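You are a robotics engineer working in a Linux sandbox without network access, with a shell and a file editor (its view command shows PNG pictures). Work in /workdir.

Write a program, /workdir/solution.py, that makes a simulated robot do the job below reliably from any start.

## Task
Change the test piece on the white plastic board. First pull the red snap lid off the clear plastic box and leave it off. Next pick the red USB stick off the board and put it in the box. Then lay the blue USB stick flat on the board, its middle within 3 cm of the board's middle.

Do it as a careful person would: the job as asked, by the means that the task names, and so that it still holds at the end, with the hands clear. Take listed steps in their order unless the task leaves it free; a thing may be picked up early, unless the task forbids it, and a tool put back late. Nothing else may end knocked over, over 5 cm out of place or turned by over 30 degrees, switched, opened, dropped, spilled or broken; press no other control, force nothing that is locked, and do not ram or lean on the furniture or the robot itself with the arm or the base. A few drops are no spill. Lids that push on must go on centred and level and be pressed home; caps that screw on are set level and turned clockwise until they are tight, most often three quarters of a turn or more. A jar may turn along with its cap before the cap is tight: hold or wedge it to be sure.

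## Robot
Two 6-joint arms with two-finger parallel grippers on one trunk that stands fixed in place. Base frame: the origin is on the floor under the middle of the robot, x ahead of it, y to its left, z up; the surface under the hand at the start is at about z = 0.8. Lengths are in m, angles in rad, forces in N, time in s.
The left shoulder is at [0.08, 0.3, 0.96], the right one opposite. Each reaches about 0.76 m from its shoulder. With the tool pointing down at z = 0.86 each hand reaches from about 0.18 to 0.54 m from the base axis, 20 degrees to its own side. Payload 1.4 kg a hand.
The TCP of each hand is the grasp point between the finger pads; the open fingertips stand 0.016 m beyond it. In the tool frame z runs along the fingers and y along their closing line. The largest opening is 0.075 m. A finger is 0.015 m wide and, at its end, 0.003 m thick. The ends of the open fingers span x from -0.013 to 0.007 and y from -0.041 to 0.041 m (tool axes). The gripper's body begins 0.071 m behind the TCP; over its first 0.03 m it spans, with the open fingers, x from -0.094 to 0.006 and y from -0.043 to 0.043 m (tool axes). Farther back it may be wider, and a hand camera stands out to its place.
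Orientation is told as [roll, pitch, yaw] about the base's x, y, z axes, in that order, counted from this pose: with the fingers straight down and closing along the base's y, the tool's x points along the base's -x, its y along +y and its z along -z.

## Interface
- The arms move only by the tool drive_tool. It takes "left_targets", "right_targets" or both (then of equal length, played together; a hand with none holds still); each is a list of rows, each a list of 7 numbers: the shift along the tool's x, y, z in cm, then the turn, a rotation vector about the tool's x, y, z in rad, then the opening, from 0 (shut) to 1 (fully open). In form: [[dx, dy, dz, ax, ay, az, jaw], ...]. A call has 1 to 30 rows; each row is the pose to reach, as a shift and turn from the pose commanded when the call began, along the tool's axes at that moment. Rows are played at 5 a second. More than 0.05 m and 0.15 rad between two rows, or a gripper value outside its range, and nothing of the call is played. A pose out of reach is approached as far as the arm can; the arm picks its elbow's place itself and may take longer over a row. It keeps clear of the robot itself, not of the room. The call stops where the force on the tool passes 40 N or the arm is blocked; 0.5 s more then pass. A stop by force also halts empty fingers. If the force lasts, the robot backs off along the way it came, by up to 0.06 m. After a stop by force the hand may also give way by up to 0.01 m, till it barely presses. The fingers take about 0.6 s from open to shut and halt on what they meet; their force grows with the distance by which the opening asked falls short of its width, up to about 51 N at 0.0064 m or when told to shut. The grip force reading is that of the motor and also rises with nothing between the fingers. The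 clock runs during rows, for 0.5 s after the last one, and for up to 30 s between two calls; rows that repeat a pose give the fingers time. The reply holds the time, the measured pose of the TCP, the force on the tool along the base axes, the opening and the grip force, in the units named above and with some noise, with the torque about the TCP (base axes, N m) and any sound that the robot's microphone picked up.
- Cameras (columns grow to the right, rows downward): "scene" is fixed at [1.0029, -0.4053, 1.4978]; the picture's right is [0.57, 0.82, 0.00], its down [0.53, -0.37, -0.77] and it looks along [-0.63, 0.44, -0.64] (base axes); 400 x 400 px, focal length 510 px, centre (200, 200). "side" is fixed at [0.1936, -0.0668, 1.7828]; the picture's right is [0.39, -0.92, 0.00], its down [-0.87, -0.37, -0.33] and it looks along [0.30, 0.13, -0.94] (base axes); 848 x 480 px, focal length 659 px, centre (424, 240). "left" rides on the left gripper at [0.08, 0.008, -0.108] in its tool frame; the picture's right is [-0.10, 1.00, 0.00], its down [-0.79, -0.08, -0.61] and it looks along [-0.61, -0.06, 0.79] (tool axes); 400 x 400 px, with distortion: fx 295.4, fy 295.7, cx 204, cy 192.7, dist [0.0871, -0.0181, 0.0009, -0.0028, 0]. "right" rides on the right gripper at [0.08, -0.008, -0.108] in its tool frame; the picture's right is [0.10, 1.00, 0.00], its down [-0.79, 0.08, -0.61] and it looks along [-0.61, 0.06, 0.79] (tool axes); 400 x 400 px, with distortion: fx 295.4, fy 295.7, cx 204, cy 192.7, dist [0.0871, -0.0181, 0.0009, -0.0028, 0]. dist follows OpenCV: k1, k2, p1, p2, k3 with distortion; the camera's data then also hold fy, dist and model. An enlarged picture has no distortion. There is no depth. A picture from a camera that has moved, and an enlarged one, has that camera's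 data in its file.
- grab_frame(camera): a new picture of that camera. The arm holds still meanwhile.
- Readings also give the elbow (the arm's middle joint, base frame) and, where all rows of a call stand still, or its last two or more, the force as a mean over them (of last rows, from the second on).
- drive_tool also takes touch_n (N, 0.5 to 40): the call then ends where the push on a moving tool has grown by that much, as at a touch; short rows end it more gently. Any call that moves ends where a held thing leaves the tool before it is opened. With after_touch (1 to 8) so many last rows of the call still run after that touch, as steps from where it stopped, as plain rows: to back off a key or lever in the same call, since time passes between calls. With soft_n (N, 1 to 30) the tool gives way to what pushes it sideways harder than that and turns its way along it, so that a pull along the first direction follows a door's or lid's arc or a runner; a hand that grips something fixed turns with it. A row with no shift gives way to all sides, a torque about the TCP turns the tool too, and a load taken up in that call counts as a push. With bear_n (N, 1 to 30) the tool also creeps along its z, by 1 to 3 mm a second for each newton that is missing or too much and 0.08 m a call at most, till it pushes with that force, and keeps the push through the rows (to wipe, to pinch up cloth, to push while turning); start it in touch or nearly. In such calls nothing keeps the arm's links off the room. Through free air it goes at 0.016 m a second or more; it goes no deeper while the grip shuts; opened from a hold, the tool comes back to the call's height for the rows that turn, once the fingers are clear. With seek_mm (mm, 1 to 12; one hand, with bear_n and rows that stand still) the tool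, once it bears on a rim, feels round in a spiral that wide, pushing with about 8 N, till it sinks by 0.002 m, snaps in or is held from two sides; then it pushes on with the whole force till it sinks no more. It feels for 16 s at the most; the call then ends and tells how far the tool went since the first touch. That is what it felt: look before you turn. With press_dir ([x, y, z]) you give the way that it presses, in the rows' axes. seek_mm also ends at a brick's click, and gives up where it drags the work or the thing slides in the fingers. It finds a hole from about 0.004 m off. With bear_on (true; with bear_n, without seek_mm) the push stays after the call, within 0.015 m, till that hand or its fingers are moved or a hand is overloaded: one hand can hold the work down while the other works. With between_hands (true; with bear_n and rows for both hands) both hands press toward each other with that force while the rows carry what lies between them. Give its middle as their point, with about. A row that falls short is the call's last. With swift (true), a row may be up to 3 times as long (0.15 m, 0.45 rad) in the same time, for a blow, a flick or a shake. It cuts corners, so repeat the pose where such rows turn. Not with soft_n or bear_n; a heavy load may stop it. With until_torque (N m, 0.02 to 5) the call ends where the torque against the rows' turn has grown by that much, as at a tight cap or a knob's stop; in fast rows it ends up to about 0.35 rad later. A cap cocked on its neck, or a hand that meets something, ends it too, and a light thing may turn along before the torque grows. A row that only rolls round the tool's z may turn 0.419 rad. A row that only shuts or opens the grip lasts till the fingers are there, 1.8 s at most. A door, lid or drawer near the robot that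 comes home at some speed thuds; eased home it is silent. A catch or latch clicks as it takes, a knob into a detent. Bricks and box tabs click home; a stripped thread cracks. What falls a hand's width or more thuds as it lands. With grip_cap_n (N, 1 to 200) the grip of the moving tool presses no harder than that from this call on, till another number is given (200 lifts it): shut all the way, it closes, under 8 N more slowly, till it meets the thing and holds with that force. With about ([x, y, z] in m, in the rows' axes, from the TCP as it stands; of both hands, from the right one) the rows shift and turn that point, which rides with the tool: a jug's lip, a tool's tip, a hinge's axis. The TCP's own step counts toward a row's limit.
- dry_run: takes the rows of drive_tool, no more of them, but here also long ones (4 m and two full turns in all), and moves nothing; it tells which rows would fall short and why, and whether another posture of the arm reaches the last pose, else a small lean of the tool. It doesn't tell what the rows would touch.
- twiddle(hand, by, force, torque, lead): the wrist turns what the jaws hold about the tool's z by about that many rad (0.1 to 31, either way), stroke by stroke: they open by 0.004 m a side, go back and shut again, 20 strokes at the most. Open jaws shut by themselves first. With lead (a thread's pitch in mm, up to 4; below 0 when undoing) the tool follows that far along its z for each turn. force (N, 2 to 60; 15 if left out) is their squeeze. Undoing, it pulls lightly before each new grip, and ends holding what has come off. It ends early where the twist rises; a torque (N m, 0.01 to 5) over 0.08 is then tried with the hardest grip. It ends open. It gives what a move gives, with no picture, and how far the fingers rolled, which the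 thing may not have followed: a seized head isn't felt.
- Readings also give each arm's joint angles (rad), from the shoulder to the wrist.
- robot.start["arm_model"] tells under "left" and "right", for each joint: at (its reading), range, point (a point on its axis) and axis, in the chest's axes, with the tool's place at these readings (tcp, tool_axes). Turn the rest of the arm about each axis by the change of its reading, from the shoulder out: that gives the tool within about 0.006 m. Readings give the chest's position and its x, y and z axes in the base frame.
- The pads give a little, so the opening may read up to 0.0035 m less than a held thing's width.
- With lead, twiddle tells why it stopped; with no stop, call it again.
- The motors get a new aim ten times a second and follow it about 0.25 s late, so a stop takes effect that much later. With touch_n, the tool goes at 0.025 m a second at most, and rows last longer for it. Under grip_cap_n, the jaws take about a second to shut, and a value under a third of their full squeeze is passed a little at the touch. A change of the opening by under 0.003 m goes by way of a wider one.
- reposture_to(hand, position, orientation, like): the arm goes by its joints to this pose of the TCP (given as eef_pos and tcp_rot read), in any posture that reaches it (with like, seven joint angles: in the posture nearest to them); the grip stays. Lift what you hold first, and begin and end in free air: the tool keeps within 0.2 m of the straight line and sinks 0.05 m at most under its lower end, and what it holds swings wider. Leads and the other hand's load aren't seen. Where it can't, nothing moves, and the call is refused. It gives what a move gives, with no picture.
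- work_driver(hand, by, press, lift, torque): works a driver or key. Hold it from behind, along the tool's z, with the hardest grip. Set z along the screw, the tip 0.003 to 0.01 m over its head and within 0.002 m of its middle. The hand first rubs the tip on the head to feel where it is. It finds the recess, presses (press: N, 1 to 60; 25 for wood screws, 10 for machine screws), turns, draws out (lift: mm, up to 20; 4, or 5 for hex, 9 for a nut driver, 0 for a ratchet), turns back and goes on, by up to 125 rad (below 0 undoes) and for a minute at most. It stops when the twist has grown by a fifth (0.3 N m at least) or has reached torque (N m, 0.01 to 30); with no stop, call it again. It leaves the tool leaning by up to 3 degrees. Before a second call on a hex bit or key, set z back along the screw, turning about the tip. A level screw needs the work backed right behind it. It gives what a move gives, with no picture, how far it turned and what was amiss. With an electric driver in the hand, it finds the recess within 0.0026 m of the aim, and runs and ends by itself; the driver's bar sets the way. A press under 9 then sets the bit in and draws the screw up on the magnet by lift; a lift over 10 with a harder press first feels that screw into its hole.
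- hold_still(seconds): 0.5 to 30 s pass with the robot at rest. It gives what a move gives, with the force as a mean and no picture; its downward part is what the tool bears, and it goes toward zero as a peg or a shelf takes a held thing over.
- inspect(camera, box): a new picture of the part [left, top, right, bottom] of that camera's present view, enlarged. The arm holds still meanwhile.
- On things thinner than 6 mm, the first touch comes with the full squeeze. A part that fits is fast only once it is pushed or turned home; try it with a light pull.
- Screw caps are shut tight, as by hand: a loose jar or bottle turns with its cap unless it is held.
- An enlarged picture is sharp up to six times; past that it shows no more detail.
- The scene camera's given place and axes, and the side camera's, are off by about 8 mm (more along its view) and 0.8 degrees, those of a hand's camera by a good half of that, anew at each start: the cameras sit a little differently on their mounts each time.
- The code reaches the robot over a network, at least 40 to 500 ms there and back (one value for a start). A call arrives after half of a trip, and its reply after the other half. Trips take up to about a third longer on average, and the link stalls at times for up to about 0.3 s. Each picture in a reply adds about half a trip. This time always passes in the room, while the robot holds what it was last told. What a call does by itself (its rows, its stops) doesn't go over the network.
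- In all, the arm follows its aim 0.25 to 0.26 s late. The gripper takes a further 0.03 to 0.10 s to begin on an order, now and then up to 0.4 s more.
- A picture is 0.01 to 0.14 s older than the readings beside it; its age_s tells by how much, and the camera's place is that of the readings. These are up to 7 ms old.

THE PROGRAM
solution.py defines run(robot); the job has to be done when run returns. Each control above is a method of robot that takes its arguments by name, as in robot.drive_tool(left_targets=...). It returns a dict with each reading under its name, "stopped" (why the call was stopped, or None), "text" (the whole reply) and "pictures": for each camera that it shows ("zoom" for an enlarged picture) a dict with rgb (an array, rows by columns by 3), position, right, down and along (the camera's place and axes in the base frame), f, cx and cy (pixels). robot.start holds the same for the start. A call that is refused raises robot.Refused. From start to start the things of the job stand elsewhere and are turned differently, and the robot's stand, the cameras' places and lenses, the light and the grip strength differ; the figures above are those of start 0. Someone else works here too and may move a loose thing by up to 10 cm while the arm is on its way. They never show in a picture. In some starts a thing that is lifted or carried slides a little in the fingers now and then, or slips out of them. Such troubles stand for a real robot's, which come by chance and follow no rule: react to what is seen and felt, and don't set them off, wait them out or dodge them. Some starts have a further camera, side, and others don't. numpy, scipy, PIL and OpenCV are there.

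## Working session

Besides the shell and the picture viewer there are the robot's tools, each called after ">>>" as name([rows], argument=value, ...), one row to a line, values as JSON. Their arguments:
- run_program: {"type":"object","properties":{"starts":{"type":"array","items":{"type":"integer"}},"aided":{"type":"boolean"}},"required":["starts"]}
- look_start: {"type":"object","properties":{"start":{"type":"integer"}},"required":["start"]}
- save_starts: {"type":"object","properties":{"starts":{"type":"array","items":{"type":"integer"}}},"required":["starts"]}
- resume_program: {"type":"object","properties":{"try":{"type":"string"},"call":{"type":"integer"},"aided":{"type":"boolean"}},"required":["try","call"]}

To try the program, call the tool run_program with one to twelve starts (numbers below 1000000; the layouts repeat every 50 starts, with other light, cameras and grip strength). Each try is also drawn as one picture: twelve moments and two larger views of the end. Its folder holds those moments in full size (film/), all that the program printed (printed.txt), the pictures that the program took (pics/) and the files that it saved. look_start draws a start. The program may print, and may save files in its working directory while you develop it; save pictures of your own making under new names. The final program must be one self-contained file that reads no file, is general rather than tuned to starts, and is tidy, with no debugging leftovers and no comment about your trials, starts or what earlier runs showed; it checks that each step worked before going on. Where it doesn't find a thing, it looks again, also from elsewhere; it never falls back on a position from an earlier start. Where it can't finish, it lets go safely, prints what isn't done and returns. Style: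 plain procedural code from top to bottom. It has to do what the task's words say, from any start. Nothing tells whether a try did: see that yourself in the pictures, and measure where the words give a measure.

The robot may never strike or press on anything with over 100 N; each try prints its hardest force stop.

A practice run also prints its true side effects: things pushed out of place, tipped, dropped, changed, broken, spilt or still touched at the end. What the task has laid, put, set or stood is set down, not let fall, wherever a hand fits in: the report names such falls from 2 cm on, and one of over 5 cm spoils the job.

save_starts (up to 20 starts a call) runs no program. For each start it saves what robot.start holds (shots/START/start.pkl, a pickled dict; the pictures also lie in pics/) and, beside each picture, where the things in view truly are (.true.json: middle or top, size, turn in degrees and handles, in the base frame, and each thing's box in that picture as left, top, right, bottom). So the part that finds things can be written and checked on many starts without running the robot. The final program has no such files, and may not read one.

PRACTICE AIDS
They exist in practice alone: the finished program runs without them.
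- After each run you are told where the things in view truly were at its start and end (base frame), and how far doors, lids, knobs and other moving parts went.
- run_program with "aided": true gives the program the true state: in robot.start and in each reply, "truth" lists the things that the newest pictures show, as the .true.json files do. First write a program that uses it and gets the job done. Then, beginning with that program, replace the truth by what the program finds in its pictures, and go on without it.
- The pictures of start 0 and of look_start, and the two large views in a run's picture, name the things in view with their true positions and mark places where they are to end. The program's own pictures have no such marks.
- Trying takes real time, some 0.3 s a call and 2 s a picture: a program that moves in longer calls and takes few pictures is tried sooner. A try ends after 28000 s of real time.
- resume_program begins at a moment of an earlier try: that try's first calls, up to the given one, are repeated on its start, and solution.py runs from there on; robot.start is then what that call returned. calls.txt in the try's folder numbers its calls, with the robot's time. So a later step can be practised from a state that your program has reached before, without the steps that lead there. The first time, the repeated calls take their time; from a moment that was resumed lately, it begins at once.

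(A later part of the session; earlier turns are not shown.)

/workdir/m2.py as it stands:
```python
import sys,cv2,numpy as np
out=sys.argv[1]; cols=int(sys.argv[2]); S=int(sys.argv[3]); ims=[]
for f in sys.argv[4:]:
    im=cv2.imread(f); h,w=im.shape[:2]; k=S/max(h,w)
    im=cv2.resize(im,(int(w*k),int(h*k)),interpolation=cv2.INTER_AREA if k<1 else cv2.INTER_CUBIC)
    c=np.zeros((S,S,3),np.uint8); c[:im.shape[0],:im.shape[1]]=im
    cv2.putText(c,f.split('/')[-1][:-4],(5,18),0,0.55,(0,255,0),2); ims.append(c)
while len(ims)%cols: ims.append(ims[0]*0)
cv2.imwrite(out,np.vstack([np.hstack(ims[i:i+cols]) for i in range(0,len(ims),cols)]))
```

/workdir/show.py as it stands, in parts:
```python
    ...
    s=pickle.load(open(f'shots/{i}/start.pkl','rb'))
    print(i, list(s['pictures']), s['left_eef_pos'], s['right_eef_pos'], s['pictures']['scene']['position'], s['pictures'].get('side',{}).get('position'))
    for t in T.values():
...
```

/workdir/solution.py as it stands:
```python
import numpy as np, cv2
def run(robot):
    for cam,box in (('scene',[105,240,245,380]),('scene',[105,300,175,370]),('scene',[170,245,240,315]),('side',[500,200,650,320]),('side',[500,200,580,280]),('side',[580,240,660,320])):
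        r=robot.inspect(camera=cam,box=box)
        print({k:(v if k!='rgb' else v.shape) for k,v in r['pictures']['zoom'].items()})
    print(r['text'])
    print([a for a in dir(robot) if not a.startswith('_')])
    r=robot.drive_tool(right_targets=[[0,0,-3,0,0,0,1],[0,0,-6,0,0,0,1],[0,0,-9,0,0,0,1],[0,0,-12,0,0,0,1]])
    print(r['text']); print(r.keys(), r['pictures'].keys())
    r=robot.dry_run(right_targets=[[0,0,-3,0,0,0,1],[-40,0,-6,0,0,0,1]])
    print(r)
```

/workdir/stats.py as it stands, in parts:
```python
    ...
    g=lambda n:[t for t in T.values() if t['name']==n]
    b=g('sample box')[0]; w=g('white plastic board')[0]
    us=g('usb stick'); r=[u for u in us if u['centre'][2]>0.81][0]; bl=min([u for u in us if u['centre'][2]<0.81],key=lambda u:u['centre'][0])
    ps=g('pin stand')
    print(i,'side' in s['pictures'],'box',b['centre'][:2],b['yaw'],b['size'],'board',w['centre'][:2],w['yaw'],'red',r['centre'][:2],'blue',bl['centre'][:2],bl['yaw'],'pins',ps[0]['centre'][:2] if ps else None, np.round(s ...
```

View /workdir/v/a.png

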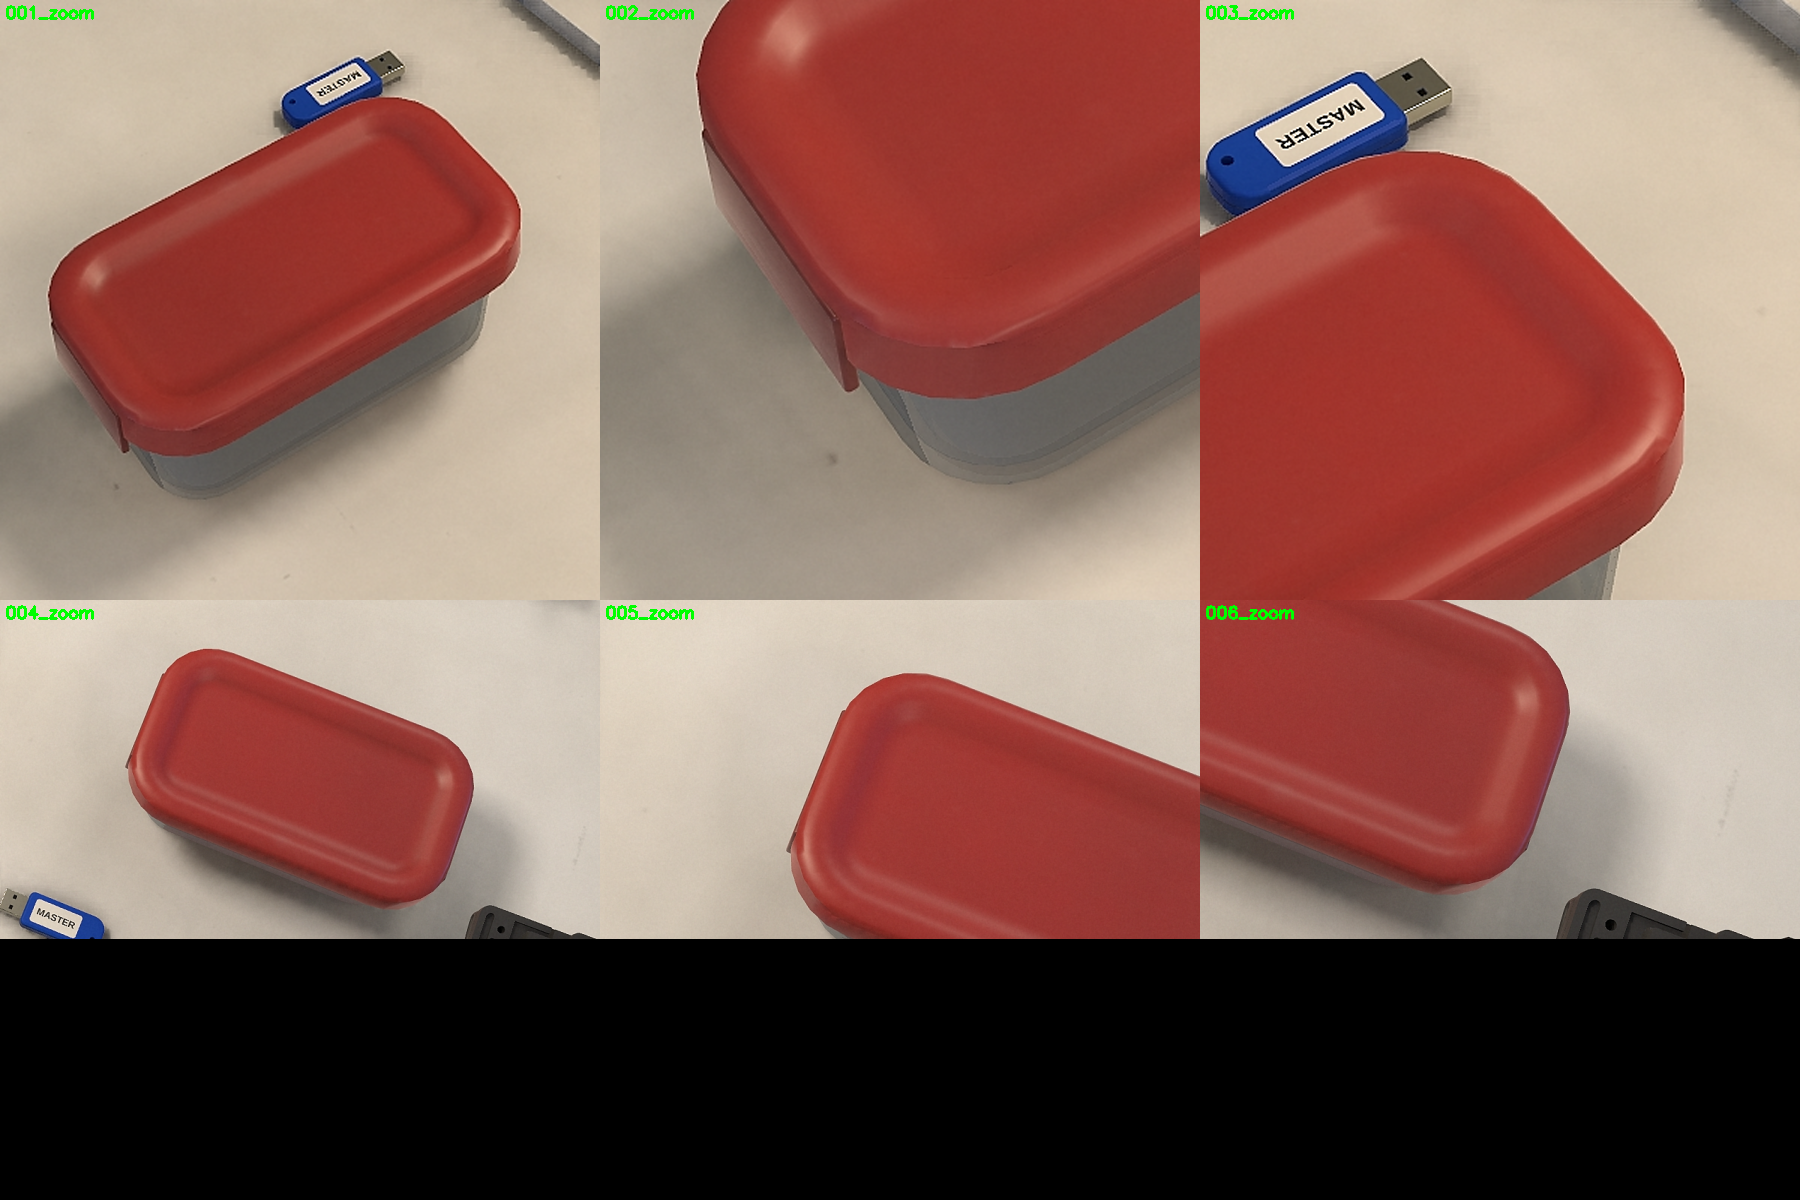

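```bash
cd /workdir; cat > lib.py <<'E'
import numpy as np, cv2
from scipy.spatial.transform import Rotation as Rot
np.set_printoptions(precision=4, suppress=True, linewidth=160)
R0 = np.diag([-1.0, 1.0, -1.0])
S = {}
def setup(robot):
    S['robot']=robot; S['r']=dict(robot.start); S['model']=robot.start.get('arm_model')
    S['jaw']={h:min(1.0,robot.start[h+'_finger_gap']/0.075) for h in('left','right')}
def call(name,**kw):
    r=getattr(S['robot'],name)(**kw)
    S['r'].update({k:v for k,v in r.items() if k!='pictures'})
    return r
def pose(h):
    r=S['r']; return np.array(r[h+'_eef_pos']), Rot.from_euler('xyz',r[h+'_tcp_rot']).as_matrix()@R0
def ori(z,y):
    z=np.array(z,float); z/=np.linalg.norm(z); y=np.array(y,float); y-=z*(y@z); y/=np.linalg.norm(y)
    return np.column_stack([np.cross(y,z),y,z])
def rpy(r,p,y): return Rot.from_euler('xyz',[r,p,y],degrees=True).as_matrix()@R0
def rows_to(h,p,R,jaw,step=0.03,astep=0.12,n=None):
    p0,Rc=pose(h)
    d=Rc.T@(np.array(p)-p0); w=np.zeros(3) if R is None else Rot.from_matrix(Rc.T@R).as_rotvec()
    if n is None: n=max(1,int(np.ceil(max(np.linalg.norm(d)/step,np.linalg.norm(w)/astep))))
    return [[*(100*d*k/n),*(w*k/n),jaw] for k in range(1,n+1)]
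def st(h,tag=''):
    r=S['r']; print(f"{tag} {h} t={r['time']} p={r[h+'_eef_pos']} rot={np.round(np.degrees(r[h+'_tcp_rot']),1)} F={r[h+'_contact_force']} M={r[h+'_moment']} gap={r[h+'_finger_gap']} gf={r[h+'_gripper_force']} stop={r['stopped']}", *[l for l in r['text'].split('\n') if not l.startswith(('left','right','chest','time'))])
def move(h,p,R=None,jaw=None,step=0.03,fix=0,**kw):
    if jaw is None: jaw=S['jaw'][h]
    S['jaw'][h]=jaw
    for it in range(fix+1):
        rows=rows_to(h,p,R,jaw,step)
        while len(rows)>30:
            r=call('drive_tool',**{h+'_targets':[[float(x) for x in q] for q in rows[:30]]},**kw)
            if r['stopped']: return r
            rows=rows_to(h,p,R,jaw,step)
        r=call('drive_tool',**{h+'_targets':[[float(x) for x in q] for q in rows]},**kw)
        if r['stopped']: break
    return r
def shift(h,d,**kw): return move(h,pose(h)[0]+np.array(d),None,**kw)
def grip(h,jaw,n=2,**kw):
    S['jaw'][h]=jaw
    return call('drive_tool',**{h+'_targets':[[0,0,0,0,0,0,jaw]]*n},**kw)
def repost(h,p,R,like=None):
    kw={} if like is None else {'like':[float(x) for x in like]}
    return call('reposture_to',hand=h,position=[float(x) for x in p],orientation=[float(x) for x in Rot.from_matrix(R@R0).as_euler('xyz')],**kw)
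def project(c,P):
    P=np.atleast_2d(P)-c['position']; z=P@c['along']; x=P@c['right']/z; y=P@c['down']/z
    if c.get('dist') is not None:
        k1,k2,p1,p2,k3=c['dist']; r2=x*x+y*y; k=1+k1*r2+k2*r2*r2
        x,y=x*k+2*p1*x*y+p2*(r2+2*x*x),y*k+p1*(r2+2*y*y)+2*p2*x*y
    return np.column_stack([c['cx']+c['f']*x,c['cy']+c.get('fy',c['f'])*y])
def grab(cam): return call('grab_frame',camera=cam)['pictures'][cam]
def zoom(cam,P,half=0.12):
    c=S['robot'].start['pictures'].get(cam) if cam in('scene','side') else None
    if c is None: c=S.setdefault('cams',{}).get(cam) if cam in('scene','side') else None
    if c is None: c=grab(cam); S['cams'][cam]=c
    u,v=project(c,P)[0]; k=half*c['f']/((np.array(P)-c['position'])@c['along']); H,W=c['rgb'].shape[:2]
    return call('inspect',camera=cam,box=[int(max(0,u-k)),int(max(0,v-k)),int(min(W,u+k)),int(min(H,v+k))])['pictures']['zoom']
def truth(name):
    return [t for t in S['r']['truth'] if t['name']==name]
def tr(tag=''):
    print(tag,'TRUE',[(t['name'][:6],t['centre'],t['yaw'],t['tilt']) for t in S['r']['truth'] if t['name'] in('lid','sample box')])
E
cat > kin.py <<'E'
import numpy as np, pickle
from scipy.spatial.transform import Rotation as Rot
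from scipy.optimize import least_squares
from lib import *
M=pickle.load(open('/workdir/shots/0/start.pkl','rb'))['arm_model']
CH=np.array([0,0,0.96])
IDX=[0,1,3,4,5,6]
def fk(h,q,pts=False):
    m=M[h]; R=np.eye(3); t=np.zeros(3); P=[]
    for k,i in enumerate(IDX):
        a=np.array(m['axis'][i]); p=np.array(m['point'][i])
        P.append(R@p+t+CH)
        Ri=Rot.from_rotvec(a/np.linalg.norm(a)*(q[k]-m['at'][i])).as_matrix()
        t=t+R@(p-Ri@p); R=R@Ri
    T=(R@np.array(m['tcp'])+t+CH, R@np.array(m['tool_axes']).T)
    return (T,P) if pts else T
def ik(h,p,R,q0=None,tries=6):
    m=M[h]; lo=np.array([m['range'][i][0] for i in IDX]); hi=np.array([m['range'][i][1] for i in IDX])
    def f(q):
        pp,RR=fk(h,q); return np.r_[pp-p,0.2*Rot.from_matrix(RR.T@R).as_rotvec()]
    rng=np.random.default_rng(0); best=None
    for k in range(tries):
        s=np.array([m['at'][i] for i in IDX]) if q0 is None else np.array(q0)
        if k: s=s+rng.normal(0,0.7,6)
        r=least_squares(f,np.clip(s,lo+1e-3,hi-1e-3),bounds=(lo,hi),max_nfev=60)
        e=np.linalg.norm(r.fun)
        if best is None or e<best[1]: best=(r.x,e,np.min(np.minimum(r.x-lo,hi-r.x)))
        if e<1e-3: break
    return best
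if __name__=='__main__':
    for pitch in (0,-20,-40,-60,-80,-90):
      for x in (0.25,0.35,0.45,0.55,0.62):
        print(pitch,x,' '.join(f"{z}:{'%.2f'%b[2] if b[1]<1e-3 else ' -- '}" for z in (0.81,0.86,0.92,0.98,1.05,1.12,1.2) for b in [ik('right',np.array([x,-0.17,z]),rpy(0,pitch,0),tries=2)]))
E
python3 kin.py
cat > mk.sh <<'E'
#!/bin/bash
cat /workdir/lib.py "$@" > /workdir/solution.py
E
chmod +x mk.sh
```

```text
0 0.25 0.81:0.74 0.86:0.71 0.92:0.46 0.98:0.22 1.05: --  1.12: --  1.2: -- 
0 0.35 0.81:0.79 0.86:0.62 0.92:0.40 0.98:0.16 1.05: --  1.12: --  1.2: -- 
0 0.45 0.81:0.56 0.86:0.40 0.92:0.17 0.98: --  1.05: --  1.12: --  1.2: -- 
0 0.55 0.81: --  0.86: --  0.92: --  0.98: --  1.05: --  1.12: --  1.2: -- 
0 0.62 0.81: --  0.86: --  0.92: --  0.98: --  1.05: --  1.12: --  1.2: -- 
-20 0.25 0.81:0.46 0.86:0.58 0.92:0.70 0.98:0.45 1.05:0.18 1.12: --  1.2: -- 
-20 0.35 0.81:0.80 0.86:0.90 0.92:0.77 0.98:0.53 1.05:0.25 1.12: --  1.2: -- 
-20 0.45 0.81:1.09 0.86:0.92 0.92:0.70 0.98:0.47 1.05:0.15 1.12: --  1.2: -- 
-20 0.55 0.81:0.84 0.86:0.68 0.92:0.44 0.98: --  1.05: --  1.12: --  1.2: -- 
-20 0.62 0.81: --  0.86: --  0.92: --  0.98: --  1.05: --  1.12: --  1.2: -- 
-40 0.25 0.81:0.21 0.86:0.34 0.92:0.53 0.98:0.67 1.05:0.41 1.12:0.16 1.2: -- 
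-40 0.35 0.81:0.47 0.86:0.56 0.92:0.72 0.98:0.91 1.05:0.64 1.12:0.36 1.2: -- 
-40 0.45 0.81:0.84 0.86:0.91 0.92:1.04 0.98:0.98 1.05:0.70 1.12:0.39 1.2: -- 
-40 0.55 0.81:1.30 0.86:1.33 0.92:1.12 0.98:0.89 1.05:0.59 1.12: --  1.2: -- 
-40 0.62 0.81:1.16 0.86:1.15 0.92:0.95 0.98:0.69 1.05: --  1.12: --  1.2: -- 
-60 0.25 0.81:0.00 0.86:0.11 0.92:0.30 0.98:0.53 1.05:0.63 1.12:0.40 1.2:0.11
-60 0.35 0.81:0.19 0.86:0.25 0.92:0.39 0.98:0.58 1.05:0.85 1.12:0.81 1.2:0.51
-60 0.45 0.81:0.53 0.86:0.57 0.92:0.67 0.98:0.83 1.05:1.06 1.12:0.97 1.2:0.63
-60 0.55 0.81:0.91 0.86:0.97 0.92:1.06 0.98:1.19 1.05:1.24 1.12:0.97 1.2:0.53
-60 0.62 0.81:1.08 0.86:1.23 0.92:1.29 0.98:1.29 1.05:1.17 1.12:0.83 1.2: -- 
-80 0.25 0.81: --  0.86: --  0.92:0.03 0.98:0.24 1.05:0.27 1.12:0.27 1.2:0.27
-80 0.35 0.81: --  0.86: --  0.92:0.09 0.98:0.24 1.05:0.48 1.12:0.76 1.2:0.78
-80 0.45 0.81: --  0.86:0.13 0.92:0.39 0.98:0.49 1.05:0.68 1.12:0.92 1.2:1.04
-80 0.55 0.81:0.20 0.86:0.36 0.92:0.60 0.98:0.84 1.05:1.00 1.12:1.17 1.2:1.17
-80 0.62 0.81:0.40 0.86:0.54 0.92:0.72 0.98:0.93 1.05:1.19 1.12:1.23 1.2:1.11
-90 0.25 0.81: --  0.86: --  0.92: --  0.98: --  1.05:0.15 1.12:0.15 1.2:0.15
-90 0.35 0.81: --  0.86: --  0.92: --  0.98:0.09 1.05:0.30 1.12:0.56 1.2:0.73
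-90 0.45 0.81: --  0.86: --  0.92:0.01 0.98:0.37 1.05:0.52 1.12:0.74 1.2:1.01
-90 0.55 0.81: --  0.86:0.00 0.92:0.22 0.98:0.47 1.05:0.77 1.12:1.04 1.2:1.15
-90 0.62 0.81:0.09 0.86:0.21 0.92:0.38 0.98:0.58 1.05:0.83 1.12:1.10 1.2:1.22
```

```bash
cd /workdir; cat > e.py <<'E'
def run(robot):
    setup(robot)
    b=np.array(truth('sample box')[0]['centre'])
    shift('right',[0,0,0.05])
    move('right',[b[0]-0.12,b[1]-0.08,0.92],rpy(0,-45,0)); st('right')
    move('right',[b[0]-0.12,b[1]-0.08,0.845],rpy(0,-45,0),fix=1); st('right')
    grab('right'); call('inspect',camera='right',box=[130,100,290,260]); grab('scene')
    move('right',[b[0]-0.12,b[1]-0.12,0.92],rpy(0,-45,0)); st('right')
    move('right',[b[0]-0.08,b[1]-0.18,0.93],rpy(0,-45,45)); st('right')
    move('right',[b[0]-0.08,b[1]-0.18,0.845],rpy(0,-45,45),fix=1); st('right')
    grab('right'); call('inspect',camera='right',box=[130,100,290,260]); grab('scene')
E
./mk.sh e.py
```

```text
(no output)
```

>>> run_program(starts=[0], aided=true)

```text
start 0: the program ran to its end; ended at 11 s after 14 calls; force stops 0; side effects: none; picture: runs/005_start0/film.png
truly, at the start (base frame, m): sample box middle [0.55, -0.152, 0.83], turned -90.0 degrees; usb stick middle [0.494, 0.176, 0.817], turned -175.0 degrees; usb stick middle [0.443, -0.061, 0.804], turned -90.0 degrees; white plastic board middle [0.561, 0.212, 0.806], turned -175.0 degrees; camera target plate middle [0.414, 0.337, 0.813], turned -176.0 degrees; lid middle [0.55, -0.152, 0.859], turned -90.0 degrees; usb stick middle [0.74, -0.332, 0.804], turned -94.0 degrees; dowel pin middle [0.764, -0.261, 0.829], turned -90.0 degrees; dowel pin middle [0.764, -0.209, 0.829], turned -90.0 degrees; usb stick middle [0.745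, -0.437, 0.804], turned -87.0 degrees; pin stand middle [0.79, -0.235, 0.809], turned -90.0 degrees; usb stick middle [0.795, -0.337, 0.804], turned -85.0 degrees; red test lead middle [0.795, 0.194, 0.803]; dowel pin middle [0.816, -0.261, 0.829], turned -90.0 degrees; usb stick middle [0.8, -0.432, 0.804], turned -96.0 degrees; dowel pin middle [0.816, -0.209, 0.829], turned -90.0 degrees
truly, at the end (base frame, m): sample box middle [0.55, -0.152, 0.83], turned -90.0 degrees; usb stick middle [0.494, 0.176, 0.817], turned -175.0 degrees; usb stick middle [0.443, -0.061, 0.804], turned -90.0 degrees; white plastic board middle [0.561, 0.212, 0.806], turned -175.0 degrees; camera target plate middle [0.414, 0.337, 0.813], turned -176.0 degrees; lid middle [0.55, -0.152, 0.859], turned -90.0 degrees; usb stick middle [0.74, -0.332, 0.804], turned -94.0 degrees; usb stick middle [0.745, -0.437, 0.804], turned -87.0 degrees; dowel pin middle [0.764, -0.261, 0.829], turned -90.0 degrees; dowel pin middle [0.764, -0.209, 0.829], turned -90.0 degrees; usb stick middle [0.795, -0.337, 0.804], turned -85.0 degrees; pin stand middle [0.79, -0.235, 0.809], turned -90.0 degrees; usb stick middle [0.8, -0.432, 0.804], turned -96.0 degrees; dowel pin middle [0.816, -0.261, 0.829], turned -90.0 degrees; dowel pin middle [0.816, -0.209, 0.829], turned -90.0 degrees; usb stick middle [0.85, -0.332, 0.804], turned -102.0 degrees
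 right t=2.9 p=[0.4322, -0.2323, 0.9235] rot=[  0.  -45.4   0.4] F=[3.7, 0.7, 0.3] M=[-0.02, 0.12, 0.09] gap=0.0751 gf=0.0 stop=None
 right t=4.8 p=[0.4289, -0.2326, 0.8429] rot=[ -0.2 -44.8  -0.2] F=[3.0, 0.6, -0.4] M=[0.03, -0.03, 0.01] gap=0.0751 gf=0.1 stop=None
 right t=6.3 p=[0.4301, -0.271, 0.9144] rot=[  0.2 -44.7  -0.3] F=[-0.5, 1.2, -3.6] M=[0.01, -0.11, -0.09] gap=0.0751 gf=0.1 stop=None
 right t=8.2 p=[0.469, -0.3309, 0.9353] rot=[ -0.3 -44.9  45.1] F=[-6.1, 3.5, -1.8] M=[-0.04, -0.03, -0.1] gap=0.0751 gf=0.0 stop=None
 right t=10.3 p=[0.4697, -0.3317, 0.8445] rot=[ -0.1 -45.2  45.4] F=[1.4, 0.5, 1.3] M=[-0.05, 0.11, -0.03] gap=0.0751 gf=0.1 stop=None
```

```bash
cd /workdir; python3 m2.py v/a.png 3 600 $(ls runs/005_start0/pics/*.png | grep -v 000_)
```

```text
(no output)
```

View /workdir/v/a.png

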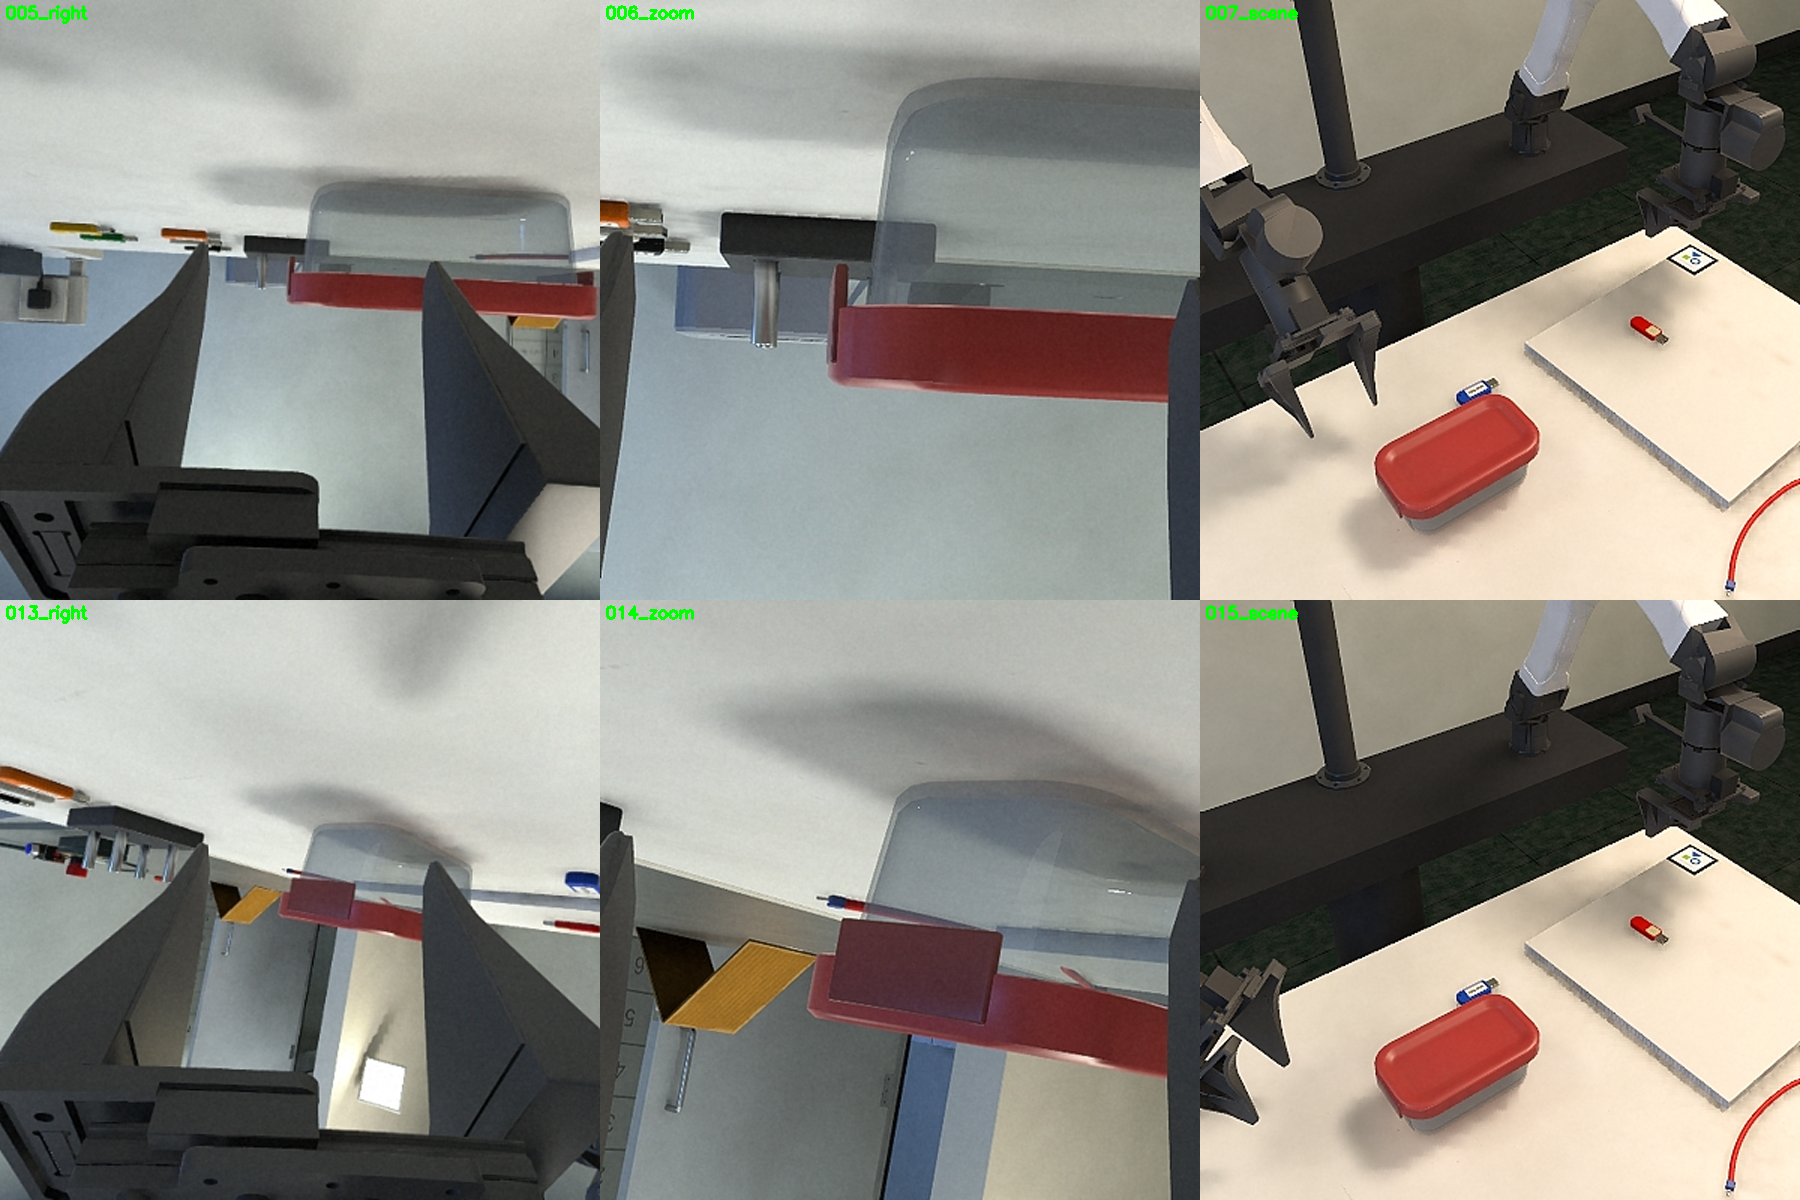

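```bash
cd /workdir; cat > e.py <<'E'
def run(robot):
    setup(robot)
    b=np.array(truth('lid')[0]['centre'])
    shift('right',[0,0,0.04],jaw=0)
    R=rpy(0,0,0)
    for dy in (0,-0.06,-0.068,-0.074,-0.080):
        move('right',[b[0],b[1]+dy,0.90],R,fix=1)
        r=shift('right',[0,0,-0.04],touch_n=3,step=0.004); st('right',f'dy {dy}')
        if dy in(0,-0.074): zoom('scene',b)
        shift('right',[0,0,0.02])
    tr()
    move('right',[b[0],b[1]-0.075,0.90],R,jaw=0.55,fix=1)
    grab('right')
    r=shift('right',[0,0,-0.04],touch_n=3,step=0.004); st('right','pinch')
    zoom('scene',b); grab('right')
    grip('right',0,4); st('right'); tr()
    zoom('scene',b); grab('right')
    for k in range(5):
        shift('right',[0,0,0.008],step=0.004); st('right'); tr()
    zoom('scene',b); grab('right')
E
./mk.sh e.py
```

```text
(no output)
```

>>> run_program(starts=[2], aided=true)

```text
start 2: the program ran to its end; ended at 34 s after 39 calls; force stops 0; side effects: tub was pushed out of place; tub/cap is still touched; picture: runs/006_start2/film.png
truly, at the start (base frame, m): sample box middle [0.406, -0.17, 0.83], turned -90.0 degrees; usb stick middle [0.509, 0.165, 0.817], turned -16.0 degrees; usb stick middle [0.221, -0.205, 0.804], turned -90.0 degrees; white plastic board middle [0.433, 0.156, 0.806], turned -16.0 degrees; lid middle [0.406, -0.17, 0.859], turned -90.0 degrees; usb stick middle [0.596, -0.35, 0.804], turned -94.0 degrees; usb stick middle [0.651, -0.355, 0.804], turned -85.0 degrees; dowel pin middle [0.664, -0.211, 0.829], turned -90.0 degrees; dowel pin middle [0.664, -0.159, 0.829], turned -90.0 degrees; usb stick middle [0.656, -0.45, 0.804], turned -96.0 degrees; red test lead middle [0.695, 0.244, 0.803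]; camera target plate middle [0.525, -0.014, 0.813], turned -17.0 degrees; usb stick middle [0.706, -0.35, 0.804], turned -102.0 degrees; pin stand middle [0.69, -0.185, 0.809], turned -90.0 degrees; dowel pin middle [0.716, -0.211, 0.829], turned -90.0 degrees; dowel pin middle [0.716, -0.159, 0.829], turned -90.0 degrees
truly, at the end (base frame, m): sample box middle [0.402, -0.169, 0.859], turned -90.0 degrees; usb stick middle [0.509, 0.165, 0.817], turned -16.0 degrees; usb stick middle [0.221, -0.205, 0.804], turned -90.0 degrees; white plastic board middle [0.433, 0.156, 0.806], turned -16.0 degrees; lid middle [0.403, -0.169, 0.888], turned -90.0 degrees; usb stick middle [0.596, -0.35, 0.804], turned -94.0 degrees; dowel pin middle [0.664, -0.211, 0.829], turned -90.0 degrees; camera target plate middle [0.525, -0.014, 0.813], turned -17.0 degrees; dowel pin middle [0.664, -0.159, 0.829], turned -90.0 degrees; usb stick middle [0.651, -0.355, 0.804], turned -85.0 degrees; usb stick middle [0.601, -0.455, 0.804], turned -87.0 degrees; pin stand middle [0.69, -0.185, 0.809], turned -90.0 degrees; red test lead middle [0.695, 0.244, 0.803]; dowel pin middle [0.716, -0.211, 0.829], turned -90.0 degrees; dowel pin middle [0.716, -0.159, 0.829], turned -90.0 degrees; usb stick middle [0.706, -0.35, 0.804], turned -102.0 degrees
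e tool changed by as much as was asked; the commanded pose now lies on the row's line, as far along as the tool got
dy -0.08 right t=21.2 p=[0.4052, -0.2499, 0.8978] rot=[0. 0. 0.] F=[-0.6, 0.4, -0.6] M=[0.0, -0.04, -0.02] gap=0.0 gf=41.3 stop=stopped in row 2 (right hand): the force on the tool changed by as much as was asked; the commanded pose now lies on the row's line, as far along as the tool got stopped in row 2 (right hand): the force on the tool changed by as much as was asked; the commanded pose now lies on the row's line, as far along as the tool got
 TRUE [('sample', [0.406, -0.17, 0.83], -90.0, 0), ('lid', [0.406, -0.17, 0.859], -90.0, 0)]
pinch right t=26.0 p=[0.4061, -0.2453, 0.8799] rot=[ 0.  -0.4  0. ] F=[-1.9, -0.2, -0.2] M=[0.02, -0.03, 0.0] gap=0.0417 gf=0.1 stop=stopped in row 9 (right hand): the force on the tool changed by as much as was asked; the commanded pose now lies on the row's line, as far along as the tool got stopped in row 9 (right hand): the force on the tool changed by as much as was asked; the commanded pose now lies on the row's line, as far along as the tool got
 right t=27.9 p=[0.4055, -0.2451, 0.8801] rot=[-0.1 -0.2  0.1] F=[-2.0, -0.5, 0.3] M=[0.06, -0.04, 0.02] gap=0.0106 gf=54.7 stop=None
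 TRUE [('sample', [0.406, -0.168, 0.83], -90.0, 0), ('lid', [0.406, -0.168, 0.859], -90.0, 0)]
 right t=29.3 p=[0.4026, -0.2455, 0.8829] rot=[-0.3  0.6  0.1] F=[-4.6, -1.7, -2.5] M=[-0.05, -0.05, 0.02] gap=0.0106 gf=54.7 stop=None
 TRUE [('sample', [0.403, -0.169, 0.832], -90.0, 1), ('lid', [0.403, -0.169, 0.861], -90.0, 1)]
 right t=30.5 p=[0.4016, -0.2461, 0.8877] rot=[-0.4  1.   0.1] F=[-0.7, -0.1, -2.9] M=[-0.04, -0.03, 0.0] gap=0.0106 gf=54.8 stop=None
 TRUE [('sample', [0.402, -0.169, 0.837], -90.0, 1), ('lid', [0.402, -0.169, 0.866], -90.0, 1)]
 right t=31.6 p=[0.4023, -0.2458, 0.8947] rot=[-0.4  1.2  0.1] F=[-0.5, -0.6, -3.0] M=[-0.01, -0.05, 0.01] gap=0.0106 gf=55.0 stop=None
 TRUE [('sample', [0.402, -0.169, 0.844], -90.0, 1), ('lid', [0.403, -0.169, 0.873], -90.0, 1)]
 right t=32.8 p=[0.4019, -0.2459, 0.9018] rot=[-0.5  1.3  0.1] F=[-2.5, 0.1, -4.3] M=[0.0, -0.03, -0.03] gap=0.0106 gf=54.4 stop=None
 TRUE [('sample', [0.401, -0.169, 0.851], -90.0, 2), ('lid', [0.402, -0.169, 0.88], -90.0, 2)]
 right t=34.0 p=[0.4024, -0.2458, 0.9102] rot=[-0.5  1.3  0.1] F=[-0.1, 0.4, -3.2] M=[-0.01, 0.0, 0.04] gap=0.0106 gf=55.5 stop=None
 TRUE [('sample', [0.402, -0.169, 0.859], -90.0, 1), ('lid', [0.403, -0.169, 0.888], -90.0, 1)]
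```

```bash
cd /workdir; head -5 runs/006_start2/printed.txt | cut -c1-200; python3 m2.py v/a.png 4 450 $(ls runs/006_start2/pics/*.png | grep -v 000_)
```

```text
dy 0 right t=5.2 p=[0.4061, -0.1706, 0.8985] rot=[-0.1  0.2 -0.1] F=[-3.1, -1.8, -1.5] M=[0.02, -0.01, 0.0] gap=0.0 gf=41.3 stop=stopped in row 3 (right hand): the force on the tool changed by as much
dy -0.06 right t=10.6 p=[0.4064, -0.2292, 0.8799] rot=[-0.1 -0.8  0.2] F=[-3.1, -1.1, -0.7] M=[-0.02, 0.0, 0.02] gap=0.0 gf=41.9 stop=stopped in row 10 (right hand): the force on the tool changed by a
dy -0.068 right t=13.8 p=[0.4069, -0.2382, 0.9023] rot=[ 0.1 -0.4 -0.1] F=[-1.8, 0.0, 0.0] M=[0.0, -0.04, -0.01] gap=0.0 gf=41.6 stop=stopped in row 2 (right hand): the force on the tool changed by as
dy -0.074 right t=17.9 p=[0.4054, -0.2436, 0.8904] rot=[ 0.  -0.4  0.2] F=[-5.4, -1.1, -1.7] M=[0.0, -0.04, 0.02] gap=0.0 gf=42.0 stop=stopped in row 6 (right hand): the force on the tool changed by a
dy -0.08 right t=21.2 p=[0.4052, -0.2499, 0.8978] rot=[0. 0. 0.] F=[-0.6, 0.4, -0.6] M=[0.0, -0.04, -0.02] gap=0.0 gf=41.3 stop=stopped in row 2 (right hand): the force on the tool changed by as much 
```

View /workdir/v/a.png

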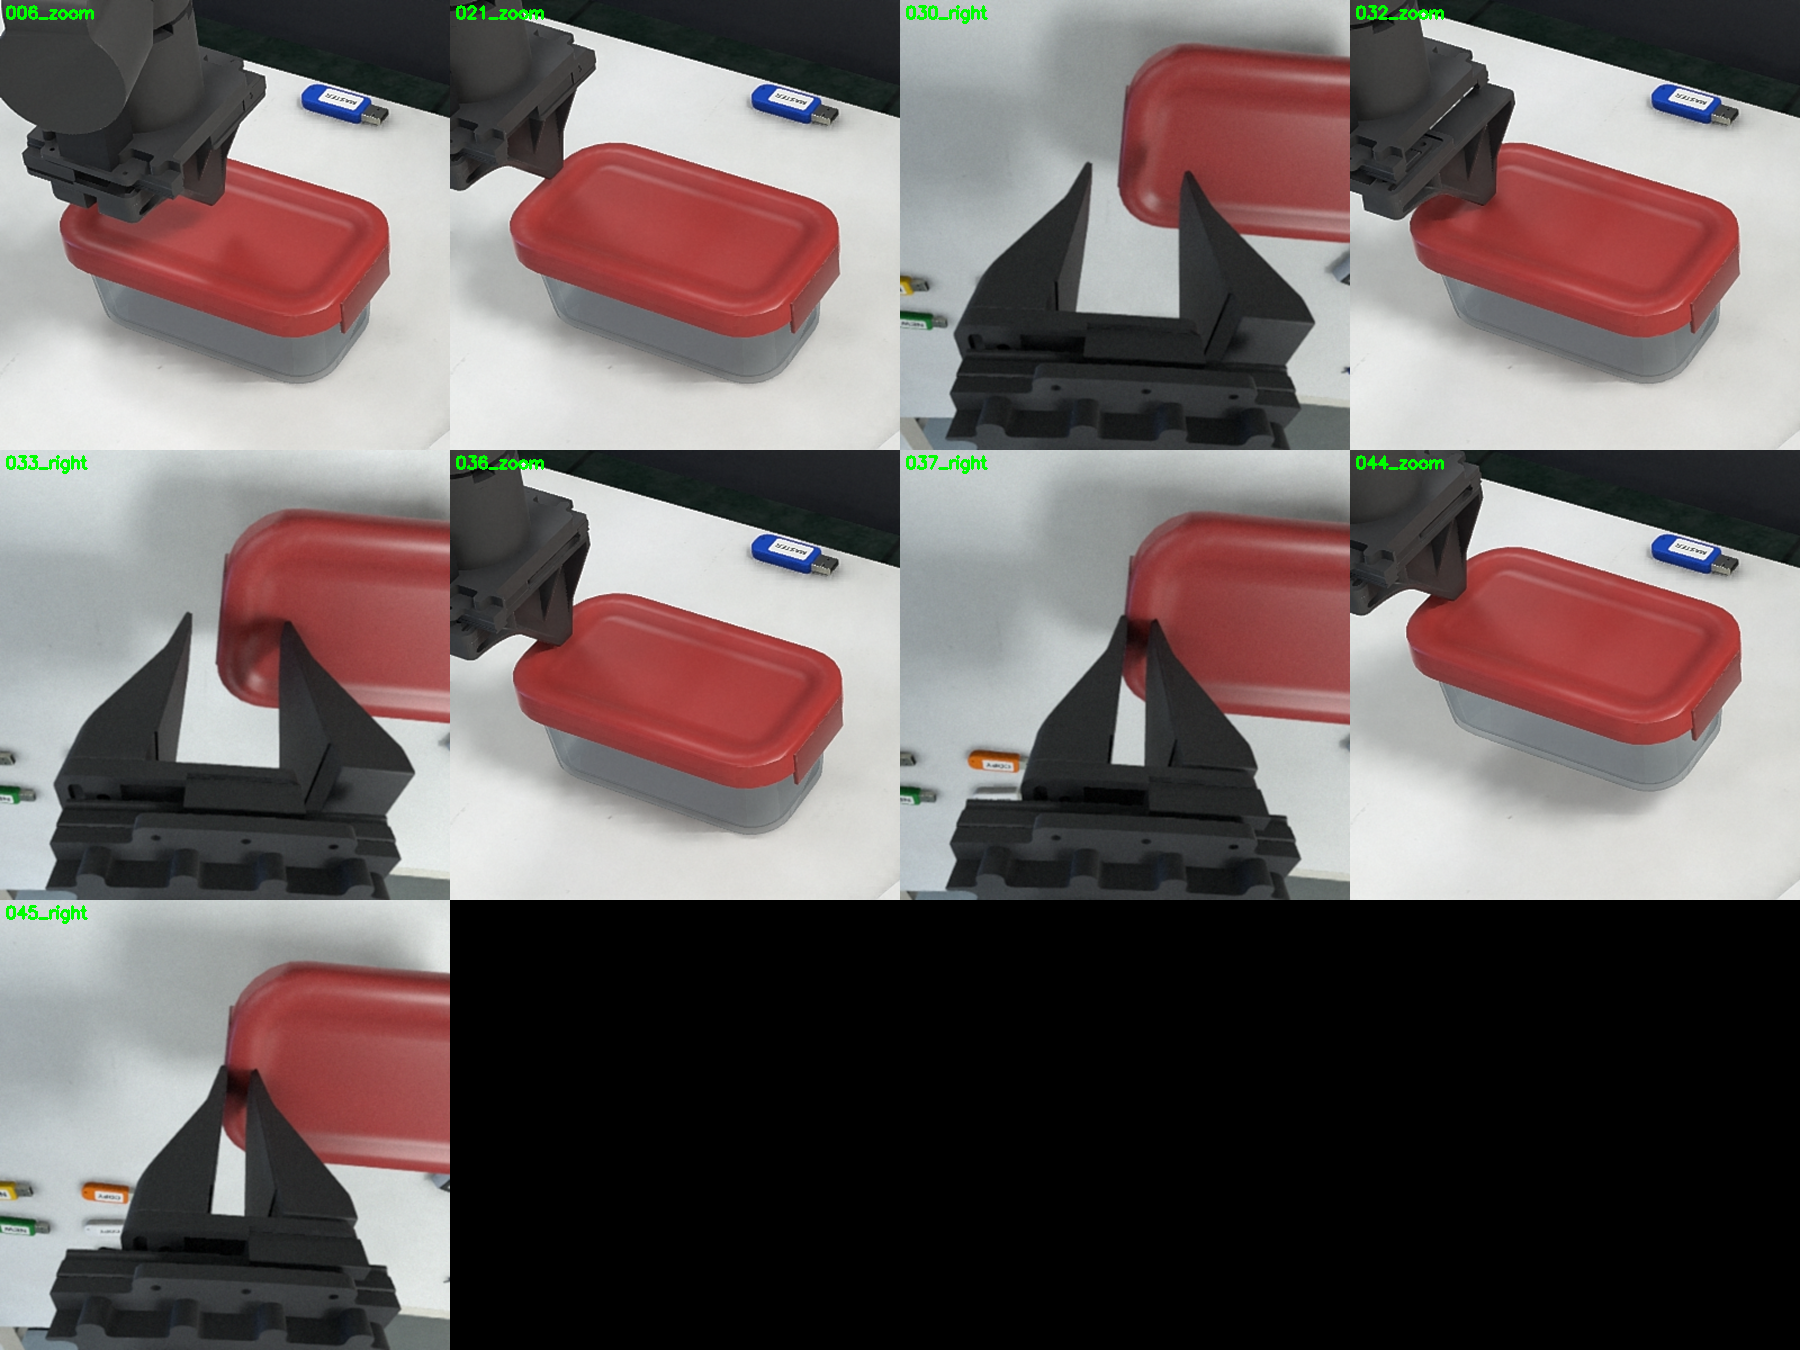

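```bash
cd /workdir; python3 - <<'E'
import re
s=open('lib.py').read()
s=s.replace("""stop={r['stopped']}", *[l for l in r['text'].split('\\n') if not l.startswith(('left','right','chest','time'))])""","""stop={str(r['stopped'])[:75]}", *[l for l in r['text'].split('\\n') if not l.startswith(('left','right','chest','time','stopped'))])""")
open('lib.py','w').write(s)
E
cat > e.py <<'E'
def run(robot):
    setup(robot)
    b=np.array(truth('lid')[0]['centre'])
    shift('right',[0,0,0.04],jaw=0)
    R=rpy(0,-52,0)
    move('right',[b[0]-0.09,b[1],0.92],R)
    for z,d in ((0.858,0.066),(0.84,0.056),(0.828,0.055),(0.818,0.053)):
        b=np.array(truth('lid')[0]['centre'])
        move('right',[b[0]-0.085,b[1],z],R,fix=1)
        move('right',[b[0]-d+0.004,b[1],z],R,step=0.006); st('right',f'z {z}'); tr()
        print('rel',np.array(truth('sample box')[0]['centre'])-pose('right')[0])
        zoom('side',b,0.15)
        shift('right',[-0.02,0,0])
    move('right',[b[0]-0.12,b[1],0.85],R,jaw=1)
    move('right',[b[0]-0.12,b[1]-0.18,0.9],rpy(0,-50,40))
    b=np.array(truth('lid')[0]['centre'])
    move('right',[b[0],b[1]-0.16,0.90],rpy(0,-50,90)); st('right')
    move('right',[b[0],b[1]-0.13,0.835],rpy(0,-50,90),fix=1); st('right')
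    grab('right'); call('inspect',camera='right',box=[110,90,310,290]); zoom('side',b+[0,-0.15,0],0.22); zoom('scene',b+[0,-0.15,0.05],0.2)
E
./mk.sh e.py
```

```text
(no output)
```

>>> run_program(starts=[14], aided=true)

```text
start 14: the program ran to its end; ended at 34 s after 31 calls; force stops 0; side effects: none; picture: runs/007_start14/film.png
truly, at the start (base frame, m): sample box middle [0.55, -0.117, 0.83], turned -90.0 degrees; usb stick middle [0.403, 0.169, 0.817], turned 178.0 degrees; usb stick middle [0.353, -0.119, 0.804], turned -90.0 degrees; white plastic board middle [0.474, 0.197, 0.806], turned 178.0 degrees; camera target plate middle [0.342, 0.339, 0.813], turned 177.0 degrees; lid middle [0.55, -0.117, 0.859], turned -90.0 degrees; usb stick middle [0.74, -0.297, 0.804], turned -94.0 degrees; usb stick middle [0.745, -0.402, 0.804], turned -87.0 degrees; dowel pin middle [0.764, -0.211, 0.829], turned -90.0 degrees; dowel pin middle [0.764, -0.159, 0.829], turned -90.0 degrees; usb stick middle [0.795, -0.302, 0.804], turned -85.0 degrees; red test lead middle [0.795, 0.244, 0.803]; pin stand middle [0.79, -0.185, 0.809], turned -90.0 degrees; usb stick middle [0.8, -0.397, 0.804], turned -96.0 degrees; dowel pin middle [0.816, -0.211, 0.829], turned -90.0 degrees; dowel pin middle [0.816, -0.159, 0.829], turned -90.0 degrees
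truly, at the end (base frame, m): sample box middle [0.56, -0.117, 0.83], turned -90.0 degrees; usb stick middle [0.403, 0.169, 0.817], turned 178.0 degrees; usb stick middle [0.353, -0.119, 0.804], turned -90.0 degrees; white plastic board middle [0.474, 0.197, 0.806], turned 178.0 degrees; camera target plate middle [0.342, 0.339, 0.813], turned 177.0 degrees; lid middle [0.56, -0.117, 0.859], turned -90.0 degrees; usb stick middle [0.74, -0.297, 0.804], turned -94.0 degrees; dowel pin middle [0.764, -0.211, 0.829], turned -90.0 degrees; dowel pin middle [0.764, -0.159, 0.829], turned -90.0 degrees; pin stand middle [0.79, -0.185, 0.809], turned -90.0 degrees; usb stick middle [0.795, -0.302, 0.804], turned -85.0 degrees; usb stick middle [0.745, -0.402, 0.804], turned -87.0 degrees; dowel pin middle [0.816, -0.211, 0.829], turned -90.0 degrees; dowel pin middle [0.816, -0.159, 0.829], turned -90.0 degrees; usb stick middle [0.8, -0.397, 0.804], turned -96.0 degrees; usb stick middle [0.85, -0.297, 0.804], turned -102.0 degrees
z 0.858 right t=7.5 p=[0.4864, -0.1174, 0.8558] rot=[  0.  -52.   -0.3] F=[-4.7, -1.6, 0.8] M=[0.04, -0.05, -0.06] gap=0.0 gf=43.9 stop=None
 TRUE [('sample', [0.55, -0.117, 0.83], -90.0, 0), ('lid', [0.55, -0.117, 0.859], -90.0, 0)]
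rel [ 0.0636  0.0004 -0.0258]
z 0.84 right t=12.7 p=[0.4936, -0.1176, 0.8368] rot=[ -0.3 -52.1  -0.2] F=[-4.6, -1.3, 1.0] M=[0.04, -0.09, -0.09] gap=0.0 gf=43.9 stop=None
 TRUE [('sample', [0.552, -0.117, 0.83], -90.0, 0), ('lid', [0.552, -0.117, 0.859], -90.0, 0)]
rel [ 0.0584  0.0006 -0.0068]
z 0.828 right t=17.8 p=[0.4988, -0.117, 0.8328] rot=[  0.5 -53.2  -0.6] F=[-5.2, -1.6, 0.3] M=[0.04, -0.06, -0.08] gap=0.0 gf=43.5 stop=None
 TRUE [('sample', [0.556, -0.117, 0.83], -90.0, 0), ('lid', [0.556, -0.117, 0.859], -90.0, 0)]
rel [ 0.0572  0.     -0.0028]
z 0.818 right t=23.1 p=[0.5046, -0.1152, 0.8231] rot=[  0.5 -53.2  -0.9] F=[-6.3, -2.3, 1.8] M=[0.1, -0.1, -0.09] gap=0.0 gf=43.3 stop=None
 TRUE [('sample', [0.56, -0.117, 0.83], -90.0, 0), ('lid', [0.56, -0.117, 0.859], -90.0, 0)]
rel [ 0.0554 -0.0018  0.0069]
 right t=30.3 p=[0.5505, -0.279, 0.9025] rot=[ -0.2 -49.7  86.5] F=[-5.3, 0.6, -0.4] M=[0.01, 0.06, -0.02] gap=0.0749 gf=0.1 stop=None
 right t=32.8 p=[0.5579, -0.2466, 0.8272] rot=[  0.9 -50.1  89.4] F=[4.9, -2.2, 0.1] M=[-0.08, 0.02, 0.03] gap=0.0749 gf=0.0 stop=None
```

```bash
cd /workdir; python3 m2.py v/a.png 3 600 $(ls runs/007_start14/pics/*.png | grep -v 000_ | tail -6)
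```

```text
(no output)
```

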